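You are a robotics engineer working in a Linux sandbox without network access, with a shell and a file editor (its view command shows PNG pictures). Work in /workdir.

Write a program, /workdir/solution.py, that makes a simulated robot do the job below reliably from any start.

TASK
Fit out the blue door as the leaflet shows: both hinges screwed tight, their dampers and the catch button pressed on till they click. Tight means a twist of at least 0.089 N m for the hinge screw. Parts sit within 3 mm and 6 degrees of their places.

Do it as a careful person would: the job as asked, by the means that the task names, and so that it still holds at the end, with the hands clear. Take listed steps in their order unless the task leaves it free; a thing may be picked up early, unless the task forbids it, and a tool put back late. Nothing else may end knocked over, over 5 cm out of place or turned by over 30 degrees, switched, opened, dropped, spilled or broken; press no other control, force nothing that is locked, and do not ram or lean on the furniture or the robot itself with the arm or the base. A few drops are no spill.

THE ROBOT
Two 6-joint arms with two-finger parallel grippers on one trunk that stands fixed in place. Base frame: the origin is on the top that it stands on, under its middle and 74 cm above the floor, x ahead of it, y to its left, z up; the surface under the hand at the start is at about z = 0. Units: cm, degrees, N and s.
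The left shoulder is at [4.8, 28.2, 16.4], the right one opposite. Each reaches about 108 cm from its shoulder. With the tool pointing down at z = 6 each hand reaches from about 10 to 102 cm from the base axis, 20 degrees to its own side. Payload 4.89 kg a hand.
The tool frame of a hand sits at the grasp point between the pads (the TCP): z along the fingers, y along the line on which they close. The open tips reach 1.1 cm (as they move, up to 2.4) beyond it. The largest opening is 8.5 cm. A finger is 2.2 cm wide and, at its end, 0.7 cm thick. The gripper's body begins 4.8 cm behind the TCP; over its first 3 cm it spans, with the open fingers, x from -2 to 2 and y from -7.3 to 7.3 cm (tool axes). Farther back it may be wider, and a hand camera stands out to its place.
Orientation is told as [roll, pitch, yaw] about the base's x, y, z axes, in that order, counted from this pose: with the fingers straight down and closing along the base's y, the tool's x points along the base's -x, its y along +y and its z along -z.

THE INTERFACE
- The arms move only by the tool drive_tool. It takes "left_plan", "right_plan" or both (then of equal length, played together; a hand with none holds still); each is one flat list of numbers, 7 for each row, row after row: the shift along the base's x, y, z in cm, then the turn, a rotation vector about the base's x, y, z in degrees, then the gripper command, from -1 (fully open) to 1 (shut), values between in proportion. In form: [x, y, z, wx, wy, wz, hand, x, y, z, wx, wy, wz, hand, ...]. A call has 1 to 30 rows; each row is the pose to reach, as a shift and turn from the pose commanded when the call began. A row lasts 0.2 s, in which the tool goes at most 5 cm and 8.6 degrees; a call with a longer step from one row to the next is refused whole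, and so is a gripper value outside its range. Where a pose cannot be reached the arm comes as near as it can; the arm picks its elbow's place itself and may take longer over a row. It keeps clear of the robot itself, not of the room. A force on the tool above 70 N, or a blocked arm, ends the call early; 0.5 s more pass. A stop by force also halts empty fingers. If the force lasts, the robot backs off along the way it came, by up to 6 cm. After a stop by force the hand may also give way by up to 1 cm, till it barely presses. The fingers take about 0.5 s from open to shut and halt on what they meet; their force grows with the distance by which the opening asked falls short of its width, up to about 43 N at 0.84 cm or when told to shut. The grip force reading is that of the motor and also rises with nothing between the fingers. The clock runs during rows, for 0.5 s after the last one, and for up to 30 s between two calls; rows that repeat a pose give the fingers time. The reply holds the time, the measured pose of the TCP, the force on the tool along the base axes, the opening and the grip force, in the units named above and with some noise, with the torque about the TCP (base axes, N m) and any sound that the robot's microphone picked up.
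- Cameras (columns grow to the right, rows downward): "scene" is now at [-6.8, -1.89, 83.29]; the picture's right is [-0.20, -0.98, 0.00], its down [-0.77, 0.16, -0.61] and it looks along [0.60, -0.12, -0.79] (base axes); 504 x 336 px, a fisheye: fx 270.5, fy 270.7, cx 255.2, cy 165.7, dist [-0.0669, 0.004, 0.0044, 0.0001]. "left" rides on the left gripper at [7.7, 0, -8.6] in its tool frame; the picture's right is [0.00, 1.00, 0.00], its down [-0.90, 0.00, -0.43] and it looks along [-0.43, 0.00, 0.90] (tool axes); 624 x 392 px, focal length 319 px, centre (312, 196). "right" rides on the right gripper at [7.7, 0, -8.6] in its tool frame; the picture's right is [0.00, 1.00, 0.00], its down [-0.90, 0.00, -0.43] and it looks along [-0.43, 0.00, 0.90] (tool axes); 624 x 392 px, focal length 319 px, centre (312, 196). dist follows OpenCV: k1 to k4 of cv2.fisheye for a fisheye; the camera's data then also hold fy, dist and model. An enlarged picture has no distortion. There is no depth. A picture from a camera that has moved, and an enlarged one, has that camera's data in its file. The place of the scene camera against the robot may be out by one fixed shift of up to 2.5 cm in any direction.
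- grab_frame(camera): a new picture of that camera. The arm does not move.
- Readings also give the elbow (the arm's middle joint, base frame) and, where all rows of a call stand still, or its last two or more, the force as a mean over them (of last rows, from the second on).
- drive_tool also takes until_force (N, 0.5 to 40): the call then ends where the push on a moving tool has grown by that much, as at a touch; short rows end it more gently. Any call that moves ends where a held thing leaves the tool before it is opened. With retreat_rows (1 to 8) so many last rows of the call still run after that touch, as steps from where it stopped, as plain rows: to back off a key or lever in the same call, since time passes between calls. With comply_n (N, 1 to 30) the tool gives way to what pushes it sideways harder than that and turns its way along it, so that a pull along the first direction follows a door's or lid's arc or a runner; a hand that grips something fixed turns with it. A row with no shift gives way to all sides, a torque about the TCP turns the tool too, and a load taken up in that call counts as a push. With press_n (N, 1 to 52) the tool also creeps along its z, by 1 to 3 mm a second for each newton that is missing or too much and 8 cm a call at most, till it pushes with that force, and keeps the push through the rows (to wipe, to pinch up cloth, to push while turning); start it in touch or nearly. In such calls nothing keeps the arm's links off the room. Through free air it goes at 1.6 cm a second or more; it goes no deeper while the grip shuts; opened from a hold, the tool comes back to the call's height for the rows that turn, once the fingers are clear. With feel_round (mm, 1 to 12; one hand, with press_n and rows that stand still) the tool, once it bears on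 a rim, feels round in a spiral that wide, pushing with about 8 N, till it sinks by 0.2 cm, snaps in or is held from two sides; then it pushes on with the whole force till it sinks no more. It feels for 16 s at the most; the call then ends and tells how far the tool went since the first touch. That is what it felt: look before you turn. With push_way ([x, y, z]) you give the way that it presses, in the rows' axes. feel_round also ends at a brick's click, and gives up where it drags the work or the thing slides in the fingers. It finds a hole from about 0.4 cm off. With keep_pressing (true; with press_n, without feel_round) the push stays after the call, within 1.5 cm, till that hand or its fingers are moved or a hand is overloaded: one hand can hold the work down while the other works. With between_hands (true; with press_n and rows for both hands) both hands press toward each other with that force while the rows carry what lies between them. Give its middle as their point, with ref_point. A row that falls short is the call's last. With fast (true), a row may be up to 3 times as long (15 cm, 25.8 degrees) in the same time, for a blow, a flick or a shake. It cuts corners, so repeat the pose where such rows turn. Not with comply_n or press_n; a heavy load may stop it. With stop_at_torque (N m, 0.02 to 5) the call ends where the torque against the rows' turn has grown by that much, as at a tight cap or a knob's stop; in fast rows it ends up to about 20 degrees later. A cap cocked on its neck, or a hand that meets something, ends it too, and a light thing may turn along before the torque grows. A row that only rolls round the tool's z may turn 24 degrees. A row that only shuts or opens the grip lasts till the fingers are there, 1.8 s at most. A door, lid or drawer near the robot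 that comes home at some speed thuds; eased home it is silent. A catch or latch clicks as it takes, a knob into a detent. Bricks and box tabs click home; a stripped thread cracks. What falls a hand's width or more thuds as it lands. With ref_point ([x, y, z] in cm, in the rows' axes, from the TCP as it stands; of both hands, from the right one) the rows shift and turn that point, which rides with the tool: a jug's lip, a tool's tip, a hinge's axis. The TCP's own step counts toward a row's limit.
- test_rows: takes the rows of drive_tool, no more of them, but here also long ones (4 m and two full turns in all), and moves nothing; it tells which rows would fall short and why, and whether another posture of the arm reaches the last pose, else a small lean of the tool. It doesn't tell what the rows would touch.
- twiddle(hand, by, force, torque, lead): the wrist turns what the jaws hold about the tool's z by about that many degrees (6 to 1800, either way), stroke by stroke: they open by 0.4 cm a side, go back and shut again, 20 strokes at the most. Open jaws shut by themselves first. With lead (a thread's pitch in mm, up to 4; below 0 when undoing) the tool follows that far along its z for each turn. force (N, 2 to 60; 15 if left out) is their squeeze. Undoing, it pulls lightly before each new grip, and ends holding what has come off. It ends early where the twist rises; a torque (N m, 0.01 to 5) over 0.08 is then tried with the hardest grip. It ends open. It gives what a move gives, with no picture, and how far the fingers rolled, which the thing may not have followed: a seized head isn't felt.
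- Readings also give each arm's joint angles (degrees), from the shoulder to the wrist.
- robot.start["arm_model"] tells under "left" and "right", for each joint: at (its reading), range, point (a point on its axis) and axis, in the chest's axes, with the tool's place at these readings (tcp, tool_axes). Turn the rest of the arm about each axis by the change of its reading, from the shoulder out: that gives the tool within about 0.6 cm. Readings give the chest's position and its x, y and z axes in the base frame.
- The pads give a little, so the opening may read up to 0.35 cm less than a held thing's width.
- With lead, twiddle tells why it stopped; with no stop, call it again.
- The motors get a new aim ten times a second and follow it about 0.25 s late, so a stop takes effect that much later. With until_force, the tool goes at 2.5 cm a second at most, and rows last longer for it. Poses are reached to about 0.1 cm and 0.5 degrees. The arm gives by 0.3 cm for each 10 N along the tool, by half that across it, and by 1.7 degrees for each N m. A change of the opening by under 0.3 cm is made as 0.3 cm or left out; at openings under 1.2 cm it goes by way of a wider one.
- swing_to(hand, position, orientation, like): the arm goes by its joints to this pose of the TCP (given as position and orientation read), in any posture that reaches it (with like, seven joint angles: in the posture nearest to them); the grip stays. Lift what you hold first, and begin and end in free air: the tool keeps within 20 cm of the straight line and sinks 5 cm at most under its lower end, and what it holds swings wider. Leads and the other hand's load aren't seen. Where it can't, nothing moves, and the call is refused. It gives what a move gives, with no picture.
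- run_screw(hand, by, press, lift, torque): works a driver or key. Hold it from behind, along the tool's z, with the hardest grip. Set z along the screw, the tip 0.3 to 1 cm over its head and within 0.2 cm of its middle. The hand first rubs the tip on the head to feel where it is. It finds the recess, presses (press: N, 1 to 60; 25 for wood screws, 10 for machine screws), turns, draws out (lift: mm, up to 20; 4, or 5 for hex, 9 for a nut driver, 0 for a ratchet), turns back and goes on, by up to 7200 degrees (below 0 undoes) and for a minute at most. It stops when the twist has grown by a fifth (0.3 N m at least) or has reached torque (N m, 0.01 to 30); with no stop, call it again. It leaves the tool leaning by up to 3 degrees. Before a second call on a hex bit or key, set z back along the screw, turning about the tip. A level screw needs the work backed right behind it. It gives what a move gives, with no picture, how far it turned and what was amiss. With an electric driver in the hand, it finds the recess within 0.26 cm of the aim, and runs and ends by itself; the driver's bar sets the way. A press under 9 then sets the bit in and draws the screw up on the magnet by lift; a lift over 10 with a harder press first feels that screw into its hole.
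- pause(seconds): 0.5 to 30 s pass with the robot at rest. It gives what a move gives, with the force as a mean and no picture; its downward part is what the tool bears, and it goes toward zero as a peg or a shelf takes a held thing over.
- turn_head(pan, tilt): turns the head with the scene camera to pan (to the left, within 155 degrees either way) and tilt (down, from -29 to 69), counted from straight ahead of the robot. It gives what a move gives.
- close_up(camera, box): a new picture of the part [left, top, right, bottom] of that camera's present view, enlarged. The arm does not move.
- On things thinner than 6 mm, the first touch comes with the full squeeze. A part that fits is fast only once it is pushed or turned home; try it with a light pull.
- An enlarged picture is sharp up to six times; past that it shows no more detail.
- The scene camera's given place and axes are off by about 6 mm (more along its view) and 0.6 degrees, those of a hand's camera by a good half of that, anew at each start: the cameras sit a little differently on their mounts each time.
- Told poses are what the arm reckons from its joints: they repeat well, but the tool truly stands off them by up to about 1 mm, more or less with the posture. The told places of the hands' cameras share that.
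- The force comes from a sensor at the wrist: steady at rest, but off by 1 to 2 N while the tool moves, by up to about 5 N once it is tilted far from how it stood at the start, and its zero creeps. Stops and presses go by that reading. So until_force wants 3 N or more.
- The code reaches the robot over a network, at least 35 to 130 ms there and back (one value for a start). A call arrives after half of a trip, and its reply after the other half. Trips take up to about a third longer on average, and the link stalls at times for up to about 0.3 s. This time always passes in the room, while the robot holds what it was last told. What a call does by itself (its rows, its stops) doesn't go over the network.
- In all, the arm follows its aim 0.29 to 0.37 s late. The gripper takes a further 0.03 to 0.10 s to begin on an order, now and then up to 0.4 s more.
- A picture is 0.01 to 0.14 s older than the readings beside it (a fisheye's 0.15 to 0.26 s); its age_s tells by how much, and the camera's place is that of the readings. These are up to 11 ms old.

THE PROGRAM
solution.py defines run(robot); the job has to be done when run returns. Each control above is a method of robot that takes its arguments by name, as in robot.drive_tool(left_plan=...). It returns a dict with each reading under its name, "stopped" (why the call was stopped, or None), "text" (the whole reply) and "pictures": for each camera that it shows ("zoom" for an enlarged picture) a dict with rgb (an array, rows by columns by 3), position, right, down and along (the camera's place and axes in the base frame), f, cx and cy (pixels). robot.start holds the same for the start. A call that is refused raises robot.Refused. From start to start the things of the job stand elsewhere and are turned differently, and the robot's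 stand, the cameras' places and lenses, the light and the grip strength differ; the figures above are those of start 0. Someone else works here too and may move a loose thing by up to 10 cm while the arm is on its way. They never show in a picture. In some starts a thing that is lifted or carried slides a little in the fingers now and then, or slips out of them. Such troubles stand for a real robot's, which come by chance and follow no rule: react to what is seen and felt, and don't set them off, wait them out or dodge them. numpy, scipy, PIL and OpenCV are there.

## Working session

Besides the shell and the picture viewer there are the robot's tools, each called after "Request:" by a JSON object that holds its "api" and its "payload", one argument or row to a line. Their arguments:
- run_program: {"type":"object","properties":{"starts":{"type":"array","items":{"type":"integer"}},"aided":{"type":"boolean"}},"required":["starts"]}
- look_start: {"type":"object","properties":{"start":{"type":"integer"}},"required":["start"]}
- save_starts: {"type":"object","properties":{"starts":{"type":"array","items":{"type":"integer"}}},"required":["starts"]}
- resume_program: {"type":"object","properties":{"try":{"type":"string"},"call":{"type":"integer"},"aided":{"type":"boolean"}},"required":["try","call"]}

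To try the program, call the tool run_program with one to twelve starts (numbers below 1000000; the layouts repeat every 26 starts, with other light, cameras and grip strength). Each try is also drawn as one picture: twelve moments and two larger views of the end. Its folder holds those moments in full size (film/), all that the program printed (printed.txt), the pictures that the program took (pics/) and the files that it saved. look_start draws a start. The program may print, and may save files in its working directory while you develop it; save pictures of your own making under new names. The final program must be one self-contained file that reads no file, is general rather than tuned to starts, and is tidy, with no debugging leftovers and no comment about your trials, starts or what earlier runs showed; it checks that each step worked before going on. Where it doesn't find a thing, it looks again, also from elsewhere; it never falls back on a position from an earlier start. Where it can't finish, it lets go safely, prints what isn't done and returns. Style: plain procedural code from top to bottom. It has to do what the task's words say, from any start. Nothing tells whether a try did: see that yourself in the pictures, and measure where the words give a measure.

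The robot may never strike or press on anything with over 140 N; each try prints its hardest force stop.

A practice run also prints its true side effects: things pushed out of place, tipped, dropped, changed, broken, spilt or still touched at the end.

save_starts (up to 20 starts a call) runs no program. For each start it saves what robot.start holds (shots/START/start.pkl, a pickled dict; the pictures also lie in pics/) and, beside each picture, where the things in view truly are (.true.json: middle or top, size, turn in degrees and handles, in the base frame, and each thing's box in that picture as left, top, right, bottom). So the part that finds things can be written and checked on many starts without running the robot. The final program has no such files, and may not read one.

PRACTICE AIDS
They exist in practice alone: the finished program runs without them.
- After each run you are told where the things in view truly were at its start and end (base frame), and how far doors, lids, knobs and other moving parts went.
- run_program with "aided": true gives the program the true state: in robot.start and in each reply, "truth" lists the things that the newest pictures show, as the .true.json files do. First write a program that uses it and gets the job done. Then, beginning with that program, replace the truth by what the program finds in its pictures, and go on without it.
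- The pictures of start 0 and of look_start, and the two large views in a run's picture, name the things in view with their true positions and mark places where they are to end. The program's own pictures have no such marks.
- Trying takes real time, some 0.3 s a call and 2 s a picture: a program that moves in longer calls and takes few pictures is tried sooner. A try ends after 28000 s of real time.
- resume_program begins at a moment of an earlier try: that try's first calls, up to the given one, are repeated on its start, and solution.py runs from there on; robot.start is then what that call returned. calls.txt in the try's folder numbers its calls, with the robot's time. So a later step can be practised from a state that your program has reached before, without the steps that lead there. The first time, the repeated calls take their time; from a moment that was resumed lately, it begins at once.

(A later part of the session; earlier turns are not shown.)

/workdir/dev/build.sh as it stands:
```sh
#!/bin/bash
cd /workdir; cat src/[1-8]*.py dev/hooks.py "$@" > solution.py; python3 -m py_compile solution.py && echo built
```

```bash
cd /workdir && dev/build.sh && wc -l src/*.py solution.py
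```

```text
built
   264 src/1vis.py
    49 src/2models.py
   329 src/3arm.py
   108 src/4look.py
   130 src/5find.py
    65 src/6locate.py
   134 src/7grip.py
   554 src/8job.py
  1673 solution.py
  3306 total
```

```bash
cd /workdir && cat src/8job.py | head -420
```

```text
# ---------------------------------------------------------------- keeping track of things

SEEN = 0.25
STIFFNESS = 33.0


def loose(kind=None):
    return [t for t in state["things"] if t["kind"] in PARTS and kind in (None, t["kind"]) and "seat" not in t]


def fitted():
    return [t for t in state["things"] if "seat" in t]


def set_pose(thing, T):
    """Note where a thing is; what is fitted to the door goes with it."""
    thing["pose"] = T
    for part in fitted():
        part["pose"] = door()["pose"] @ part["seat"]


def attach(part, seat):
    part["seat"], part["pose"] = seat, door()["pose"] @ seat


def over_door(spot):
    return (np.abs(apply(inverse(door()["pose"]), [*spot, 0])[:2]) < [12, 14.9]).all()


def hinge_at(cup):
    return min((t for t in fitted() if t["kind"] == "hinge"), key=lambda h: np.linalg.norm(h["seat"][:3, 3] - cup))


def seat_at(kind, place):
    """The pose in the door's frame of a part that is fitted at this place. A damper goes by its hinge."""
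    return hinge_at(place)["seat"] @ shift(DAMPER_SEAT) if kind == "damper" else shift(place)


def track(thing, views, point, but=None):
    """Follow the door or a board, which slide easily, in pictures of a point. Tells whether the pictures show it.

    The parts on the door help, and each hinge may have turned in its cup.
    """
    things = [thing] + [t for t in fitted() if thing is door() and t is not but]

    def moved(x, i):
        return shift(point) @ nudge([*x[:2], 0, 0, 0, x[2]]) @ shift(-point) @ things[i]["pose"] @ spin(x[3 + i] * Z)

    sights = [(t["shape"], v, lambda x, view, i=i: inverse(view["camera"]) @ moved(x, i)) for i, t in enumerate(things) for v in screened(views, t)]
    spread = [0.3, 0.3, 0.03 if thing is door() else 0.2] + [1.5 if t["kind"] == "hinge" else 0.01 for t in things]
    x, share = align(sights, spread, [0.6, 0.4, 0.25, 0.15, 0.1, 0.07], 0.05)
    if share > SEEN:
        for i, part in enumerate(things[1:]):
            part["seat"] = part["seat"] @ spin(x[4 + i] * Z)
        set_pose(thing, moved(x, 0))
    note("track", thing["kind"], x[:3], [round(float(turn_vector(t["seat"][:3, :3])[2]), 2) for t in things if t["kind"] == "hinge"], "share %.2f" % share)  # DEV
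    return share > SEEN


def track_door(hand, views, point, but=None):
    """Follow the door, first in a wide picture, which tells how it is turned, and then in the close ones."""
    T, share = fit(DOOR, door()["pose"], screened([snap(hand, point, 20)], door()), flat(0.5, 1), [1.2, 0.8, 0.5, 0.35, 0.25], shift(point))
    note("wide", (apply(T @ inverse(door()["pose"]), point) - point)[:2], "yaw %.2f share %.2f" % (turn_vector(T[:3, :3])[2], share))  # DEV
    if share > SEEN:
        set_pose(door(), T)
    return track(door(), views, point, but)


def track_hinge(hinge, views):
    """Measure a hinge by itself, since it has some play in its cup."""
    T, share = fit(HINGE, hinge["pose"], screened(views, hinge), flat(0.08, 1.5), [0.3, 0.2, 0.12, 0.08, 0.06], hinge["pose"] @ shift(DAMPER_SEAT))
    note("hinge", (inverse(hinge["pose"] @ shift(DAMPER_SEAT)) @ T @ shift(DAMPER_SEAT))[:2, 3], "%.2f" % turn_vector((inverse(door()["pose"]) @ T)[:3, :3])[2], "share %.2f" % share)  # DEV
    if share > SEEN:
        attach(hinge, inverse(door()["pose"]) @ T)


def note_fixed(views):
    for kind, T in find_fixed(views).items():
        set_pose((known(kind) or [add_thing(kind, T)])[0], T)


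def look_over_table():
    """Find the fixed things in an overview, which is taken from elsewhere each time. Returns its pictures."""
    tag("over")  # DEV
    views = overview(*((0, 0), (4, 60), (-3, -60))[state["surveys"] % 3])
    state["surveys"] += 1
    note_fixed(views)
    return views


def inspect(part):
    """Look closely at the place where a part should be, and note how it lies. Tells whether it is there."""
    kind, radius = part["kind"], PARTS[part["kind"]][2]
    tag("see_" + kind)  # DEV
    for attempt in range(2):
        centre, views = middle_of(kind, part["pose"]), []
        for hand in nearer_first(centre):
            views += look_round(hand, centre, radius, 90 + 60 * attempt) if len(views) < 2 else []
        if len(views) < 2:
            return False
        part["pose"], share = locate(kind, views, centre)
        middle = middle_of(kind, part["pose"])
        note("located", kind, middle, "from", centre, "tilt", angle(part["pose"][:3, 2], Z).round(), "share %.2f" % share)  # DEV
        if share < SEEN - 0.08 or (share > SEEN + 0.07 and np.linalg.norm((middle - centre)[:2]) < radius / 2):
            break
    slabs = [(t, placed(t["shape"]["solids"][0], t["pose"])) for t in known("door") + known("hinge board") + known("screw board")]
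    others = [placed(s, t["pose"]) for t in loose() + fitted() if t is not part for s in t["shape"]["solids"]]
    if share < SEEN + 0.03 or clearance(middle[None, None], [s for _, s in slabs] + others)[0] < 0.1:
        return False
    for thing, slab in slabs:
        if kind == "screw" and clearance(np.array([[[*middle[:2], 0.8]]]), [slab])[0] < 1.9:
            track(thing, views, middle)
    return True


def seek(kind, spots):
    """Look closely at one spot after the other, till no part of this kind is missing."""
    count, middle, _ = PARTS[kind]
    while len(known(kind)) < count and (spot := next(spots, None)) is not None:
        part = add_thing(kind, shift([*spot, 2.5 if over_door(spot) else 1.2] - np.array(middle)))
        if not inspect(part):
            forget(part)


def find_parts(views):
    """Seek the parts that are missing in an overview."""
    for kind, (count, _, _) in PARTS.items():
        seek(kind, itertools.islice(candidates(views, kind), count + 4))


def find_again(kind):
    """Seek a part from above, and then round the point where it was lost, as it may lie on another one."""
    point, state["lost"] = state["lost"], None
    find_parts(look_over_table())
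    if point is not None:
        seek(kind, iter(point[:2] + np.array(sorted(itertools.product(range(-4, 5, 2), repeat=2), key=np.linalg.norm)[:21])))


def next_part(kind):
    """The loose part of this kind that is easiest to take, freshly looked at; None if none is found.

    One that lies on the door comes first, since it may be in the way.
    """
    for attempt in range(4):
        if state["lost"] is not None or not loose(kind):
            for part in loose() if attempt > 1 else ():
                forget(part)
            find_again(kind)
        if loose(kind):
            part = min(loose(kind), key=lambda p: min([g["cost"] for g in grasps(p)] + [99]) + 3 * p.get("setbacks", 0) - 8 * over_door(p["pose"][:2, 3]))
            if inspect(part):
                return part
            forget(part)
            state["lost"] = part["pose"][:3, 3]
    return None

# ---------------------------------------------------------------- handling

def holding(hand):
    """Whether the part is still between the fingers; one that is gone has to be sought again."""
    if state["load"][hand] and reading(hand, "width") < 0.25:
        note("SLIPPED OUT")  # DEV
        state["load"][hand], state["lost"] = None, tool(hand)[:3, 3]
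    return state["load"][hand] is not None


def upward_force(hand):
    return reading(hand, "contact_force")[2]


def resists(hand, free):
    """Whether what the hand holds stands a light pull; free is the force that was read in free air."""
    here = shift((upward_force(hand) - free) / STIFFNESS * Z) @ state["aim"][hand]
    play(hand, [shift(0.17 * Z) @ here] + [shift(0.34 * Z) @ here] * 3)
    pull = free - upward_force(hand)
    note("pull %.1f" % pull)  # DEV
    play(hand, [shift(z * Z) @ here for z in (0.25, 0.17, 0.08, 0, 0)])
    return pull > 2.5


def close_gently(hand):
    """Close step by step till the fingers meet something, so that they aren't driven up a sloping part."""
    for opening in np.arange(state["opening"][hand] - 0.4, 0.3, -0.4):
        if set_fingers(hand, opening) > opening + 0.15:
            break


def take(part, grasp):
    """Pick a part up. Tells whether it is in the hand."""
    hand, kind, up = grasp["hand"], part["kind"], grasp["up"]
    tag("take_" + kind)  # DEV
    set_fingers(hand, grasp["opening"])
    if not travel(hand, shift(2.5 * up) @ grasp["tool"]):
        return False
    view = snap(hand, middle_of(kind, part["pose"]), PARTS[kind][2])
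    T, share = refit(kind, part["pose"], screened([view], part), flat(0.15, 2))
    note("hover", (T - part["pose"])[:3, 3], "%.1f share %.2f" % (difference(T, part["pose"])[1], share))  # DEV
    if share < SEEN - 0.05 or difference(T, part["pose"])[0] > 0.4:
        return False
    G = T @ inverse(part["pose"]) @ grasp["tool"]
    if move(hand, shift(1.8 * up) @ G) and lower(hand, G, 5) < 0.17:
        free = upward_force(hand)
        part["held"] = inverse(tool(hand)) @ G @ grasp["held"]
        part["held"][1, 3] = grasp["held"][1, 3]
        if grasp["rough"]:
            close_gently(hand)
        width = set_fingers(hand, 0)
        if width > 0.25 and (grasp["rough"] or abs(width - grasp["width"]) < 0.25) and not (part.get("was set") and resists(hand, free)):
            forget(part)
            state["load"][hand] = part
            move(hand, shift(2.5 * up) @ G)
            return holding(hand)
        set_fingers(hand, grasp["opening"])
    move(hand, shift(2.5 * up) @ G)
    return False


def look_at_load(hand, grasp):
    """Measure how the part sits between the pads. Tells whether the picture shows it.

    One picture doesn't tell the depth, so the part is only taken to have swung, or slid across the line of sight.
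    """
    part = state["load"][hand]
    kind, T = part["kind"], tool(hand) @ part["held"]
    ray = unit((grasp["contact"] - MOUNT[:3, 3]) * [1, 0, 1])
    frame = tool(hand) @ pose(np.c_[np.cross(Y, ray), Y, ray], grasp["contact"])
    views = screened([snap(hand, middle_of(kind, T), PARTS[kind][2])], part)
    fits = []
    for slide, swung, cocked in itertools.product((0, -0.25, 0.25, -0.5, 0.5), (0, -15, 15, -30, 30), (0, -3, 3)):
        if not cocked or not (slide or swung):
            moved = bool(slide or swung)
            start = frame @ nudge([slide, 0, 0, cocked, swung, 0]) @ inverse(frame) @ T
            found, share = refit(kind, start, views, [0.15 if moved else 0.05, 0.03, 0.01, 2, 8 if moved else 3, 2], frame)
            fits.append((share - 0.08 * moved, found))
    share, best = max(fits, key=lambda f: f[0])
    d = inverse(frame) @ best @ inverse(T) @ frame  # DEV
    note("load", kind, d[:3, 3], turn_vector(d[:3, :3]), "share %.2f plain %.2f" % (share, fits[0][0]))  # DEV
    if share > SEEN - 0.05:
        part["held"] = inverse(tool(hand)) @ best
    return share > SEEN - 0.05


def let_go(hand):
    """Open a little and leave the part where it is."""
    part, state["load"][hand] = state["load"][hand], None
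    part["pose"] = tool(hand) @ part["held"]
    state["things"].append(part)
    set_fingers(hand, max(reading(hand, "width") + 0.7, 1.4))
    rise(hand, 3)


def lay_down(hand, grasp):
    """Set the part in the hand down on the door, by touch."""
    part = state["load"][hand]
    tag("lay_" + part["kind"])  # DEV
    for attempt in range(4):
        end = attempt < 2 and best_place(part, {**grasp, "held": part["held"]}, resting_places(part, hand), hand)
        above = shift(1.6 * Z) @ end[1][0] @ inverse(part["held"]) if end else pose(facing(0), free_spot(part, hand) + 9 * Z)
        if travel(hand, above) or not holding(hand):
            break
        rise(hand, 3)
    for _ in range(16):
        if not holding(hand) or lower(hand, shift(-2.5 * Z) @ state["aim"][hand], 4) > 0.2:
            break
    if holding(hand):
        part["laid"] = True
        let_go(hand)

# ---------------------------------------------------------------- fitting

STEPS = ([("hinge", cup) for cup in CUPS] + [("screw", hole) for hole in HOLES] + [("tightening", hole) for hole in HOLES]
         + [("damper", cup) for cup in CUPS] + [("button", BUTTON_HOLE)])
# How far above its seat a part comes to rest when it is set in, and how far above that its lower end is clear.
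ENTRY = {"hinge": (0.0, 1.6), "screw": (1.05, 0.6), "damper": (0.15, 1.2), "button": (0.2, 1.2)}
TIGHT = 0.089
LEAD = 0.18
STARTING_TURN = 40
CLEAR = 0.085


def entries(kind, place):
    """The poses from which a part can be set on its seat. A screw is then turned a little, to start its thread."""
    P = door()["pose"] @ seat_at(kind, place) @ shift(ENTRY[kind][0] * Z)
    return [(0, [P @ spin((a - b) * Z) for b in ((0, STARTING_TURN / 2, STARTING_TURN) if kind == "screw" else [0])])
            for a in (range(0, 360, 20) if kind in ("screw", "button") else [0])]


def start_thread(hand, free):
    """Turn the screw that the hand has set on its hole, with a light push. Tells whether the thread has caught."""
    held = state["load"][hand]["held"]
    axis = shift((state["aim"][hand] @ held)[:3, 3])
    play(hand, [shift(-0.17 * Z) @ axis @ spin(-a * Z) @ inverse(axis) @ state["aim"][hand] for a in np.clip(np.arange(-14, STARTING_TURN + 21, 7), 0, STARTING_TURN)])
    return holding(hand) and resists(hand, free)


def set_in(hand, grasp, place):
    """Bring the part in the hand to its place, set it in and let go. Tells whether it went in."""
    part = state["load"][hand]
    kind = part["kind"]
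    tag("set_" + kind)  # DEV
    for aside in np.outer([0, 0.08, -0.08, 0.15, -0.15], Y if kind == "damper" else X):
        end = holding(hand) and best_place(part, {**grasp, "held": part["held"]}, entries(kind, place), hand)
        if not end:
            return False
        S, E = door()["pose"] @ seat_at(kind, place), end[1][0] @ inverse(part["held"])
        if not travel(hand, shift(3.5 * Z - 3.5 * unit(E[:3, 0] * [1, 1, 0])) @ E, end[1][-1] @ inverse(part["held"])):
            continue
        views = [snap(hand, S[:3, 3], 5.5)]
        if not track_door(hand, views, S[:3, 3]):
            look_over_table()
            continue
        if kind == "damper":
            track_hinge(hinge_at(place), views)
        if not holding(hand) or not look_at_load(hand, grasp):
            return False
        way = [door()["pose"] @ seat_at(kind, place) @ shift(aside) @ inverse(S) @ P for P in end[1]]
        if not best_place(part, {**grasp, "held": part["held"]}, [(0, way)], hand):
            continue
        E = way[0] @ inverse(part["held"])
        if move(hand, shift(3 * Z) @ E) and move(hand, shift(ENTRY[kind][1] * Z) @ E) and holding(hand):
            free = upward_force(hand)
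            lower(hand, shift(-0.4 * Z) @ E, 6)
            note("entry", aside, (tool(hand) @ part["held"] - way[0])[:3, 3])  # DEV
            if holding(hand) and tool(hand)[2, 3] - E[2, 3] < 0.25 and (kind != "screw" or start_thread(hand, free)):
                part["was set"] = True
                let_go(hand)
                return True
        note("SETBACK entry")  # DEV
        rise(hand, 3)
    return False


def measure(hand, part, place, heights):
    """Look at a part on its seat, at about one of these heights above it. Returns its pose against the seat; None if it isn't there."""
    kind = part["kind"]
    for attempt in range(2):
        tag("check_" + kind)  # DEV
        spot = middle_of(kind, door()["pose"] @ seat_at(kind, place) @ shift(np.mean(heights) * Z))
        views = look_round(hand, spot, max(4.0, 1.2 * PARTS[kind][2]), 60 + 60 * attempt)
        if not views or not track_door(hand, views, spot, part):
            look_over_table()
            continue
        S, views = door()["pose"] @ seat_at(kind, place), screened(views, part)
        T, share = max((refit(kind, S @ shift(z * Z), views, [0.1, 0.1, 0.15, 2, 2, 2]) for z in heights), key=lambda f: f[1])
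        off = inverse(S) @ T
        note("measured", kind, off[:3, 3], turn_vector(off[:3, :3]), "share %.2f" % share)  # DEV
        if share > SEEN and np.linalg.norm(off[:2, 3]) < 0.27 and angle(off[:3, 2], Z) < 5:
            part["pose"] = T
            return off
    return None


def upright(hand, point, yaw=0):
    """The tool pointing down with its fingertips at a point of the door, turned so far from closing along the hinges' arms."""
    return door()["pose"] @ pose(facing(yaw - 90 * SIDE[hand]), point + tip_length(0.9) * Z)


def grips_head(hand):
    return 0.7 < set_fingers(hand, 0) < 1.05


def straddle(hand, hole, height):
    """Feel for the flange with the fingers on either side of a screw's head. Returns the point where they touch; None if they don't get there."""
    set_fingers(hand, 1.4)
    if not travel(hand, upright(hand, hole + (height + 1.2) * Z)):
        return None
    lower(hand, upright(hand, hole - 0.4 * Z), 4)
    flange = tool(hand)[2, 3] - upright(hand, hole)[2, 3]
    note("flange %.3f" % flange)  # DEV
    return hole + flange * Z if abs(flange) < 0.25 else None


def run_down(hand, flange, height):
    """Spin a screw in between the fingertips, in long strokes that pass over the hinge's knuckle, till its head is nearly down."""
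    tag("run")  # DEV
    heads = np.linspace(height, 0.14, int((height - 0.14) / LEAD * 360 / 240) + 2)
    stroke, tips = 360 * (heads[0] - heads[1]) / LEAD, np.maximum(heads - 0.15, 0.22)
    if not move(hand, upright(hand, flange + tips[0] * Z)):
        return
    back = stroke / 2 - SIDE[hand] * reading(hand, "joint angles")[6]
    for sink in -np.diff(tips):
        if roll(hand, back, 20) or not grips_head(hand) or roll(hand, -stroke, 20, sink):
            return
        set_fingers(hand, 1.4)
        back = stroke


def hover(hand, T):
    """Bring the tool to T at just the right height. The arm doesn't follow a tiny step, so it comes down from higher up."""
    for _ in range(8):
        up = shift(0.3 * Z) @ state["aim"][hand]
        drive(hand, [up] + line(up, shift(0.3 * Z) @ T))
        state["aim"][hand] = shift((tool(hand) - state["aim"][hand])[2, 3] * Z) @ state["aim"][hand]
        if drive(hand, [T]) and abs(tool(hand)[2, 3] - T[2, 3]) < 0.025:
            return True
    return False


def tighten(hand, flange, height):
    """Turn a screw in short strokes till the fingers slide round its head, and test the twist that it then stands. Tells whether it is tight.

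    The hand rolls back a little at the stop that ends a test, so plain strokes come last.
    """
    tag("tighten")  # DEV
    start, strokes = upright(hand, flange + CLEAR * Z, 35), ["plain"] * (int(height / LEAD * 360 / 70) + 3) + ["test"]
    for _ in range(24):
        if not hover(hand, start) or not grips_head(hand):
            return False
        if strokes.pop(0) == "test":
            stood = roll(hand, -70, 8, stop_at_torque=TIGHT + 0.003) and reading(hand, "width") > 0.7
            strokes = ["plain", "plain"] + ([] if stood else ["test"])
        elif roll(hand, -70, 12) or reading(hand, "width") < 0.7:
            strokes.insert(0, "plain")
        set_fingers(hand, 1.4)
        if not strokes:
            return True
    return False
```

```bash
cd /workdir && sed -n 420,560p src/8job.py
```

```text
def screw_home(hole):
    """Screw the screw that stands in this hole down and tight. Tells whether it is."""
    screw = min(known("screw"), key=lambda s: np.linalg.norm((s["seat"][:3, 3] - hole)[:2]))
    for attempt in range(6):
        checkpoint("home")  # DEV
        hand = nearer_first(screw["pose"][:3, 3])[attempt > 3]
        off = measure(hand, screw, hole, np.arange(0, 1.2, 0.15))
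        if off is None:
            continue
        height = max(off[2, 3], 0)
        attach(screw, shift(hole + height * Z))
        flange, tight = straddle(hand, hole, height), False
        if flange is not None and height > 0.3:
            run_down(hand, flange, height)
        elif flange is not None:
            tight = tighten(hand, flange, height)
        set_fingers(hand, 1.4)
        rise(hand, 3)
        if tight:
            attach(screw, shift(hole))
            return True
    return False


def press_home(hand, part, place):
    """Press a part with the shut fingertips till it clicks. Tells whether it has clicked and sits on its seat."""
    heights = [0, ENTRY[part["kind"]][0]]
    if measure(hand, part, place, heights) is None:
        return False
    if state["clicks"]:
        return True
    tag("press")  # DEV
    # A damper overhangs the door, so it is pressed on its inner half, where the door doesn't tip.
    top = apply(seat_at(part["kind"], place), [-0.6, 0, 1.9] if part["kind"] == "damper" else [0, 0, 0.96])
    set_fingers(hand, 0)
    if travel(hand, upright(hand, top + 1.2 * Z)):
        lower(hand, upright(hand, top - 0.3 * Z), 5)
        for force in (22, 30, 38, 45, 52):
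            if not state["clicks"]:
                play(hand, [state["aim"][hand]] * 10, press_n=force)
        rise(hand, 3)
    return state["clicks"] > 0 and measure(hand, part, place, heights) is not None


def square_up(hinge):
    """Turn a hinge that stands askew in its cup back into line, by closing the fingers on its arm."""
    hand, seat = nearer_first(hinge["pose"][:3, 3])[0], shift(hinge["seat"][:3, 3])
    tag("square")  # DEV
    grip = upright(hand, apply(seat, [5.4, 0, 0.9]), 90 * SIDE[hand])
    set_fingers(hand, 5)
    if travel(hand, shift(2.5 * Z) @ grip):
        if lower(hand, grip, 5) < 0.17:
            for opening in (3.5, 2.5, 1.8, 1.2, 2.5):
                set_fingers(hand, opening)
            attach(hinge, seat)
        rise(hand, 3)


def settle(hand, part, place):
    """Check a hinge that was set in, or press a damper or the button home. Tells whether the part is as it should be."""
    if part["kind"] == "screw":
        return True
    checkpoint("fast", hand=hand, part=part, place=place)  # DEV
    if part["kind"] == "hinge":
        off = measure(hand, part, place, [0])
        return off is not None and off[2, 3] < 0.25 and difference(off, np.eye(4))[1] < 2
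    return press_home(hand, part, place)


def install(kind, place):
    """Fetch a part of this kind and fit it at a place, which is given in the door's frame. Tells whether that worked."""
    for _ in range(12):
        checkpoint(kind)  # DEV
        for hinge in (h for h in fitted() if h["kind"] == "hinge" and kind == "screw"):
            bare = all(np.linalg.norm((s["seat"] - hinge["seat"])[:2, 3]) > 4 for s in fitted() if s["kind"] == "screw")
            if bare and abs(turn_vector(hinge["seat"][:3, :3])[2]) > 2.5:
                square_up(hinge)
        part = next_part(kind)
        if part is None:
            return False
        grasp = plan(part, entries(kind, place))
        note("PLAN", kind, grasp and {k: np.round(v, 2).tolist() if k not in ("hand", "rough", "direct") else v for k, v in grasp.items() if k not in ("tool", "held", "place")}, grasp and angle(grasp["tool"][:3, 2], -Z).round())  # DEV
        if grasp is None or not take(part, grasp):
            note("SETBACK take")  # DEV
            part["setbacks"], part["laid"] = part.get("setbacks", 0) + 1, False
            state["failed"] += [grasp["tool"]] if grasp else []
            continue
        hand, state["clicks"] = grasp["hand"], 0
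        if grasp["direct"] and set_in(hand, grasp, place):
            if settle(hand, part, place):
                attach(part, seat_at(kind, place) @ shift(ENTRY[kind][0] * Z * (kind == "screw")))
                return True
            note("SETBACK fast")  # DEV
            part["laid"] = True
        elif holding(hand):
            note("SETBACK set_in" if grasp["direct"] else "")  # DEV
            lay_down(hand, grasp)
    return False


def prepare():
    """Find the door, learn the cameras' places from it, and find the parts. Tells whether the door was found."""
    for _ in range(3):
        views = look_over_table()
        if known("door"):
            tag("cal")  # DEV
            calibrate("right", True)
            calibrate("left", False)
            for view in views:
                view["tool"] = shift(state["offset"][view["hand"]]) @ view["tool"]
                view["camera"] = view["tool"] @ state["mount"][view["hand"]]
            note_fixed(views)
            find_parts(views)
            return True
    return False


def do_step(kind, place):
    """Fit a part, or tighten a screw, at a place on the door. Tells whether that worked."""
    return screw_home(place) if kind == "tightening" else install(kind, place)


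def run(robot):
    steps = list(STEPS)
    wake(robot)
    if prepare():
        while steps and do_step(*steps[0]):
            print(steps[0][0], "done", state["reply"]["clock"])  # DEV
            steps.pop(0)
            state["step"] = len(STEPS) - len(steps)  # DEV
    for hand in SIDE:
        park(hand)
    checkpoint("end")  # DEV
    print("Not done: " + ", ".join(kind for kind, _ in steps) if steps else "The door is fitted out.")
```

```bash
cd /workdir && cat src/3arm.py
```

```text
# ---------------------------------------------------------------- the hands

DOWN = np.diag([-1.0, 1.0, -1.0])
WIDEST = 8.5
OTHER = {"left": "right", "right": "left"}
SIDE = {"left": 1, "right": -1}
HIGH = 35.0
ROUGH = 1.0
POLE = [-2.0, 0.0]

# A finger, counted from the middle of its pad's front edge, and the rest of the hand in the tool frame.
PAD = block((-1.1, 1.1), (0, 0.75), (-3.75, 0))
KNUCKLE = np.vstack([block((-0.75, 0.75), (0.7, 1.4), (-3.75, -0.6)), block((-1.4, 1.4), (0.2, 3.2), (-5.8, -4.2))])
LINKS = np.vstack([block((-1.9, 1.9), (0, 3.4), (-6, -5.5)), block((-1.9, 1.9), (0, 5.7), (-10, -8.6))])
BODY = [lathe((4.3, -6.3), (4.3, -18)), block((4, 10.3), (-2.2, 2.2), (-12, -7.2)), block((-6.3, -4), (-2.2, 2.2), (-12, -7.3))]
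FINGER_SKIN = np.vstack([skin(block((-1.1, 1.1), (0, 0.75), (-1.5, 0)), 0.3), skin(PAD, 0.6), skin(KNUCKLE, 0.5), skin(LINKS, 1.5)])
BODY_SKIN = np.vstack([skin(b, 2.0) for b in BODY])

state = {}


def call(name, **arguments):
    """Use one of the robot's controls. A refused call has moved nothing and counts as stopped."""
    try:
        reply = getattr(state["robot"], name)(**arguments)
    except state["robot"].Refused as refusal:
        return {"stopped": "refused", "text": str(refusal)}
    if "left_position" in reply:
        state["reply"] = reply
        state["clicks"] += any(line.startswith("heard") and ("snap" in line or "click" in line) for line in reply["text"].split("\n"))
    return reply


def reading(hand, name):
    return np.array(state["reply"][f"{hand}_{name}"], float)


def tool(hand):
    R = Rotation.from_euler("xyz", reading(hand, "orientation"), degrees=True).as_matrix()
    return pose(R @ DOWN, reading(hand, "position") + state["offset"][hand])


def tip_length(opening):
    """How far the fingertips reach beyond the tool point."""
    return np.sqrt(5.749 ** 2 - (opening / 2 - 0.57) ** 2) - 3.3


def both_fingers(points, opening):
    finger = points + [0, opening / 2, tip_length(opening)]
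    return [finger, finger * [1, -1, 1]]


def hand_cloud(opening):
    return np.vstack(both_fingers(FINGER_SKIN, opening) + [BODY_SKIN])


def facing(yaw, pitch=0.0):
    """The hand pointing down, turned about the vertical; pitch lifts the camera's side."""
    return turn(yaw * Z) @ turn(pitch * Y) @ DOWN


def swing(a, b):
    """The shortest turn that takes direction a to b, as a rotation vector."""
    axis = np.cross(a, b)
    return axis * angle(a, b) / np.linalg.norm(axis) if np.linalg.norm(axis) > 1e-9 else angle(a, b) * Y


def lean_and_twist(R):
    """Split an orientation into a twist about the vertical and a lean that follows it."""
    lean = swing(-Z, R[:, 2])
    return lean, turn_vector(turn(-lean) @ R @ DOWN)[2]

# ---------------------------------------------------------------- room to move

def add_thing(kind, T, **facts):
    state["things"].append({"kind": kind, "pose": T, "shape": SHAPES.get(kind), **facts})
    return state["things"][-1]


def forget(thing):
    state["things"] = [t for t in state["things"] if t is not thing]


def known(kind):
    return [t for t in state["things"] if t["kind"] == kind]


def door():
    return known("door")[0]


def nearer_first(point):
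    return ["left", "right"] if point[1] > door()["pose"][1, 3] else ["right", "left"]


def obstacles(skip=None, shrink=0.0):
    return [placed(s, t["pose"], shrink) for t in state["things"] if t is not skip for s in t["shape"]["solids"]]


def clearance(clouds, solids, enough=2.0):
    """The least gap between each cloud of points and the solids or the table. Heights are well known, so they count threefold."""
    gaps = np.minimum(3 * clouds[..., 2].min(1), enough)
    low, high = clouds.min((0, 1)) - enough, clouds.max((0, 1)) + enough
    for body in solids:
        a, b = body["points"].min(0), body["points"].max(0)
        if (a > high).any() or (b < low).any():
            continue
        margin = np.array([enough, enough, enough / 3])
        which, index = np.nonzero(((clouds > a - margin) & (clouds < b + margin)).all(2))
        planes = body["planes"] / np.linalg.norm(body["planes"][:, :3] * [1, 1, 1 / 3], axis=1, keepdims=True)
        np.minimum.at(gaps, which, (clouds[which, index] @ planes[:, :3].T + planes[:, 3]).max(1))
    return gaps


def clouds_at(poses, cloud):
    poses = np.array(poses)
    return cloud @ poses[:, :3, :3].transpose(0, 2, 1) + poses[:, None, :3, 3]


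def arm_pose(hand, joints):
    """Pose of the tool at these joint angles, with each joint's point and axis."""
    model = state["robot"].start["arm_model"][hand]
    T = shift(state["robot"].start["chest position"])
    points, axes = [], []
    for i in (0, 1, 3, 4, 5, 6):
        point, axis = np.array(model["point"][i]), unit(model["axis"][i])
        points.append(apply(T, point))
        axes.append(T[:3, :3] @ axis)
        R = turn(axis * (joints[i] - model["at"][i]))
        T = T @ pose(R, point - R @ point)
    return T @ pose(np.array(model["tool_axes"]).T, model["tcp"]), np.array(points), np.array(axes)


def solve_joints(hand, T, joints):
    """Joint angles near the given ones that put the tool at T; None if there are none."""
    joints = joints.copy()
    for _ in range(20):
        now, points, axes = arm_pose(hand, joints)
        error = np.r_[T[:3, 3] - now[:3, 3], 20 * cv2.Rodrigues(T[:3, :3] @ now[:3, :3].T)[0][:, 0]]
        if np.linalg.norm(error) < 0.2:
            return joints
        J = np.c_[np.cross(axes, now[:3, 3] - points), 20 * axes].T
        step = np.degrees(np.linalg.solve(J.T @ J + np.eye(6), J.T @ error))
        joints[[0, 1, 3, 4, 5, 6]] += step / max(1, np.abs(step).max() / 20)
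    return None


def along(*corners):
    return np.vstack([np.linspace(a, b, 6) for a, b in zip(corners, corners[1:])])


def arm_lines(hand, joints):
    """Points along the base and upper arm, the forearm, the wrist and the hand."""
    T, (base, shoulder, elbow, first, second, _), _ = arm_pose(hand, joints)
    return (along(base * [1, 1, 0], base, shoulder, elbow + shoulder - base), along(elbow, first),
            along(first, second, apply(T, -24.2 * Z), apply(T, -8 * Z)), apply(T, [[0, 0, 2], [7.7, 0, -9.5]]))


def apart(a, b):
    return np.linalg.norm(a[:, None] - b[None], axis=2).min()


def posture_is_clear(hand, joints, tall):
    """Whether the joints are in range and the links keep off the robot, the table and the tall solids."""
    limits = np.array(state["robot"].start["arm_model"][hand]["range"])
    if (joints < limits[:, 0] + [2, 2, 0, 12, 2, 2, 3]).any() or (joints > limits[:, 1] - [2, 2, 0, 2, 2, 2, 3]).any():
        return False
    trunk, forearm, wrist, ends = arm_lines(hand, joints)
    links = np.vstack([forearm, wrist[:12]])
    return (apart(trunk, wrist) > 14.6 and apart(trunk, ends) > 12.4 and links[:, 2].min() > 11
            and apart(state["resting"][OTHER[hand]], np.vstack([forearm, wrist, ends])) > 17
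            and np.linalg.norm(np.vstack([trunk, links, ends])[:, :2] - POLE, axis=1).min() > 16
            and all((links @ s["planes"][:, :3].T + s["planes"][:, 3]).max(1).min() > 9 for s in tall))


def line(A, B, long_way=False, pace=1.0):
    """Poses from A to B, a row apart."""
    (lean_a, twist_a), (lean_b, twist_b) = lean_and_twist(A[:3, :3]), lean_and_twist(B[:3, :3])
    twist = (twist_b - twist_a + 180) % 360 - 180
    twist -= 360 * np.sign(twist) * long_way
    n = int(max(np.linalg.norm(B[:3, 3] - A[:3, 3]) / 4, (np.linalg.norm(lean_b - lean_a) + abs(twist)) / 8) / pace) + 1
    return [pose(turn(lean_a + s * (lean_b - lean_a)) @ turn((twist_a + s * twist) * Z) @ DOWN, A[:3, 3] + s * (B[:3, 3] - A[:3, 3]))
            for s in np.arange(1, n + 1) / n]


def follow(hand, poses, check_all=True):
    """Whether the arm can take these poses, one after the other, from where it stands."""
    tall = [placed(s, t["pose"]) for t in state["things"] if t["kind"] == "leaflet" for s in t["shape"]["solids"]]
    joints = reading(hand, "joint angles")
    for i in range((len(poses) - 1) % 2, len(poses), 2):
        joints = solve_joints(hand, poses[i], joints)
        if joints is None or ((check_all or i == len(poses) - 1) and not posture_is_clear(hand, joints, tall)):
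            return False
    return True


def windings(hand, T):
    """The ways round, short (False) or long (True), by which the wrist reaches T."""
    return (long_way for long_way in (False, True) if follow(hand, line(state["aim"][hand], T, long_way, 2.0), False))


def allowed(hand, poses):
    """Whether the robot, too, finds every pose in reach."""
    some = [poses[i] for i in np.unique(np.linspace(0, len(poses) - 1, 30).astype(int))]
    plan = rows(state["aim"][hand], some, state["opening"][hand])
    plan = plan[np.linalg.norm(plan[:, 3:6], axis=1) < 300]
    return "every row is in reach" in call("test_rows", **{hand + "_plan": plan.ravel().tolist()})["text"]


def raised(T, height):
    return shift(max(height - T[2, 3], 0) * Z) @ T


def route(hand, T, then=None):
    """Poses that take the hand up, across and down to T clear of everything, so that it can go on to then; None if there are none."""
    A, load, solids = state["aim"][hand], state["load"][hand], obstacles()
    cloud = hand_cloud(state["opening"][hand])
    if load:
        cloud = np.vstack([cloud] + [apply(load["held"], s["points"]) for s in load["shape"]["solids"]])
    if clearance(clouds_at([T], cloud), solids)[0] < 0:
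        return None
    for long_way in windings(hand, T):
        for detour, height in itertools.product((False, True), (0, 6, 8, 11, 15, 22, HIGH)):
            up, over = raised(A, height), raised(T, height)
            across = line(up, over, long_way)
            if detour:
                first, last = (pose(E[:3, :3], [40, 10 * SIDE[hand], E[2, 3]]) for E in (up, over))
                across = line(up, first) + line(first, last, long_way) + line(last, over)
            if clearance(clouds_at([up] + across, cloud) - 0.5 * Z, solids).min() < 1.5:
                continue
            poses = (line(A, up, pace=0.5) + [up] if up[2, 3] > A[2, 3] else []) + across
            poses += [over] + line(over, T, pace=0.5) if over[2, 3] > T[2, 3] else []
            if follow(hand, poses) and (then is None or follow(hand, poses + [then], False)) and allowed(hand, poses):
                return poses
    return None

# ---------------------------------------------------------------- moving

def rows(start, poses, opening):
    """The rows that lead from start through the poses; their turns run on past half a turn."""
    plan = [np.zeros(7)]
    for T in poses:
        vector = turn_vector(T[:3, :3] @ start[:3, :3].T)
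        if np.linalg.norm(vector - plan[-1][3:6]) > 180:
            vector -= 360 * unit(vector)
        plan.append(np.r_[T[:3, 3] - start[:3, 3], vector, 1 - 2 * opening / WIDEST])
    return np.array(plan[1:])


def play(hand, poses, **options):
    """Drive through the poses. Rows count from the pose last commanded, which a stop or a push leaves unknown."""
    reply = call("drive_tool", **{hand + "_plan": rows(state["aim"][hand], poses, state["opening"][hand]).ravel().tolist()}, **options)
    reply["stopped"] = reply["stopped"] or ("out of reach" if "out of reach" in reply["text"] else None)
    state["aim"][hand] = tool(hand) if reply["stopped"] or "press_n" in options else poses[-1]
    return reply


def difference(A, B):
    """How far two poses are apart, in cm and in degrees."""
    return np.linalg.norm(A[:3, 3] - B[:3, 3]), np.linalg.norm(turn_vector(A[:3, :3] @ B[:3, :3].T))


def drive(hand, poses):
    """Play the poses in calls of a length that is allowed, and correct what is left over. Tells whether the tool got there."""
    T = poses[-1]
    for part in np.array_split(np.array(poses + [T, T]), (len(poses) + 1) // 20 + 1):
        if play(hand, part)["stopped"]:
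            return False
    far, askew = difference(tool(hand), T)
    if far > 0.22 or askew > 0.9:
        state["aim"][hand] = tool(hand)
        if far < 1.5 and askew < 4:
            play(hand, [T, T])
            far, askew = difference(tool(hand), T)
    return far < 0.35 and askew < 1.5


def move(hand, T):
    return drive(hand, line(state["aim"][hand], T, pace=0.5))


def lower(hand, T, force):
    """Go slowly to T, making up for how far the fingertips stand off their aim, and stop at a touch. Returns how far short of T they are."""
    tips = tip_length(state["opening"][hand]) * Z
    state["aim"][hand] = shift(apply(tool(hand), tips) - apply(state["aim"][hand], tips)) @ state["aim"][hand]
    start = state["aim"][hand][:3, 3]
    steps = np.linspace(start, T[:3, 3], min(27, int(np.linalg.norm(T[:3, 3] - start) / 0.12) + 1) + 1)[1:]
    play(hand, [pose(T[:3, :3], p) for p in steps] + [T, T], until_force=force)
    return np.linalg.norm(apply(tool(hand), tips) - apply(T, tips))


def rise(hand, height):
    return move(hand, shift(height * Z) @ state["aim"][hand])


def roll(hand, degrees, step, sink=0.0, **options):
    """Turn the hand about its own axis, so many degrees a row, as it sinks. Tells whether it was stopped."""
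    start, n = state["aim"][hand], int(abs(degrees) / step) + 1
    return bool(play(hand, [shift(-sink * s * Z) @ start @ spin(-degrees * s * Z) for s in np.arange(1, n + 1) / n], **options)["stopped"])


def set_fingers(hand, opening):
    state["opening"][hand] = opening
    play(hand, [state["aim"][hand]] * 3)
    return float(reading(hand, "width"))


def rest_pose(hand):
    return pose(facing(0), [36, 52 * SIDE[hand], HIGH + 2])


def park(hand):
    """Take a hand out of the other's way."""
    if difference(state["aim"][hand], rest_pose(hand))[0] < 2:
        return True
    for _ in range(3):
        poses = route(hand, rest_pose(hand))
        if poses and drive(hand, poses):
            return True
        rise(hand, 4)
    return False


def travel(hand, T, then=None):
    """Go to T by a clear route, with the other hand out of the way. Tells whether the tool got there."""
    park(OTHER[hand])
    poses = route(hand, T, then)
    return poses is not None and drive(hand, poses)
```

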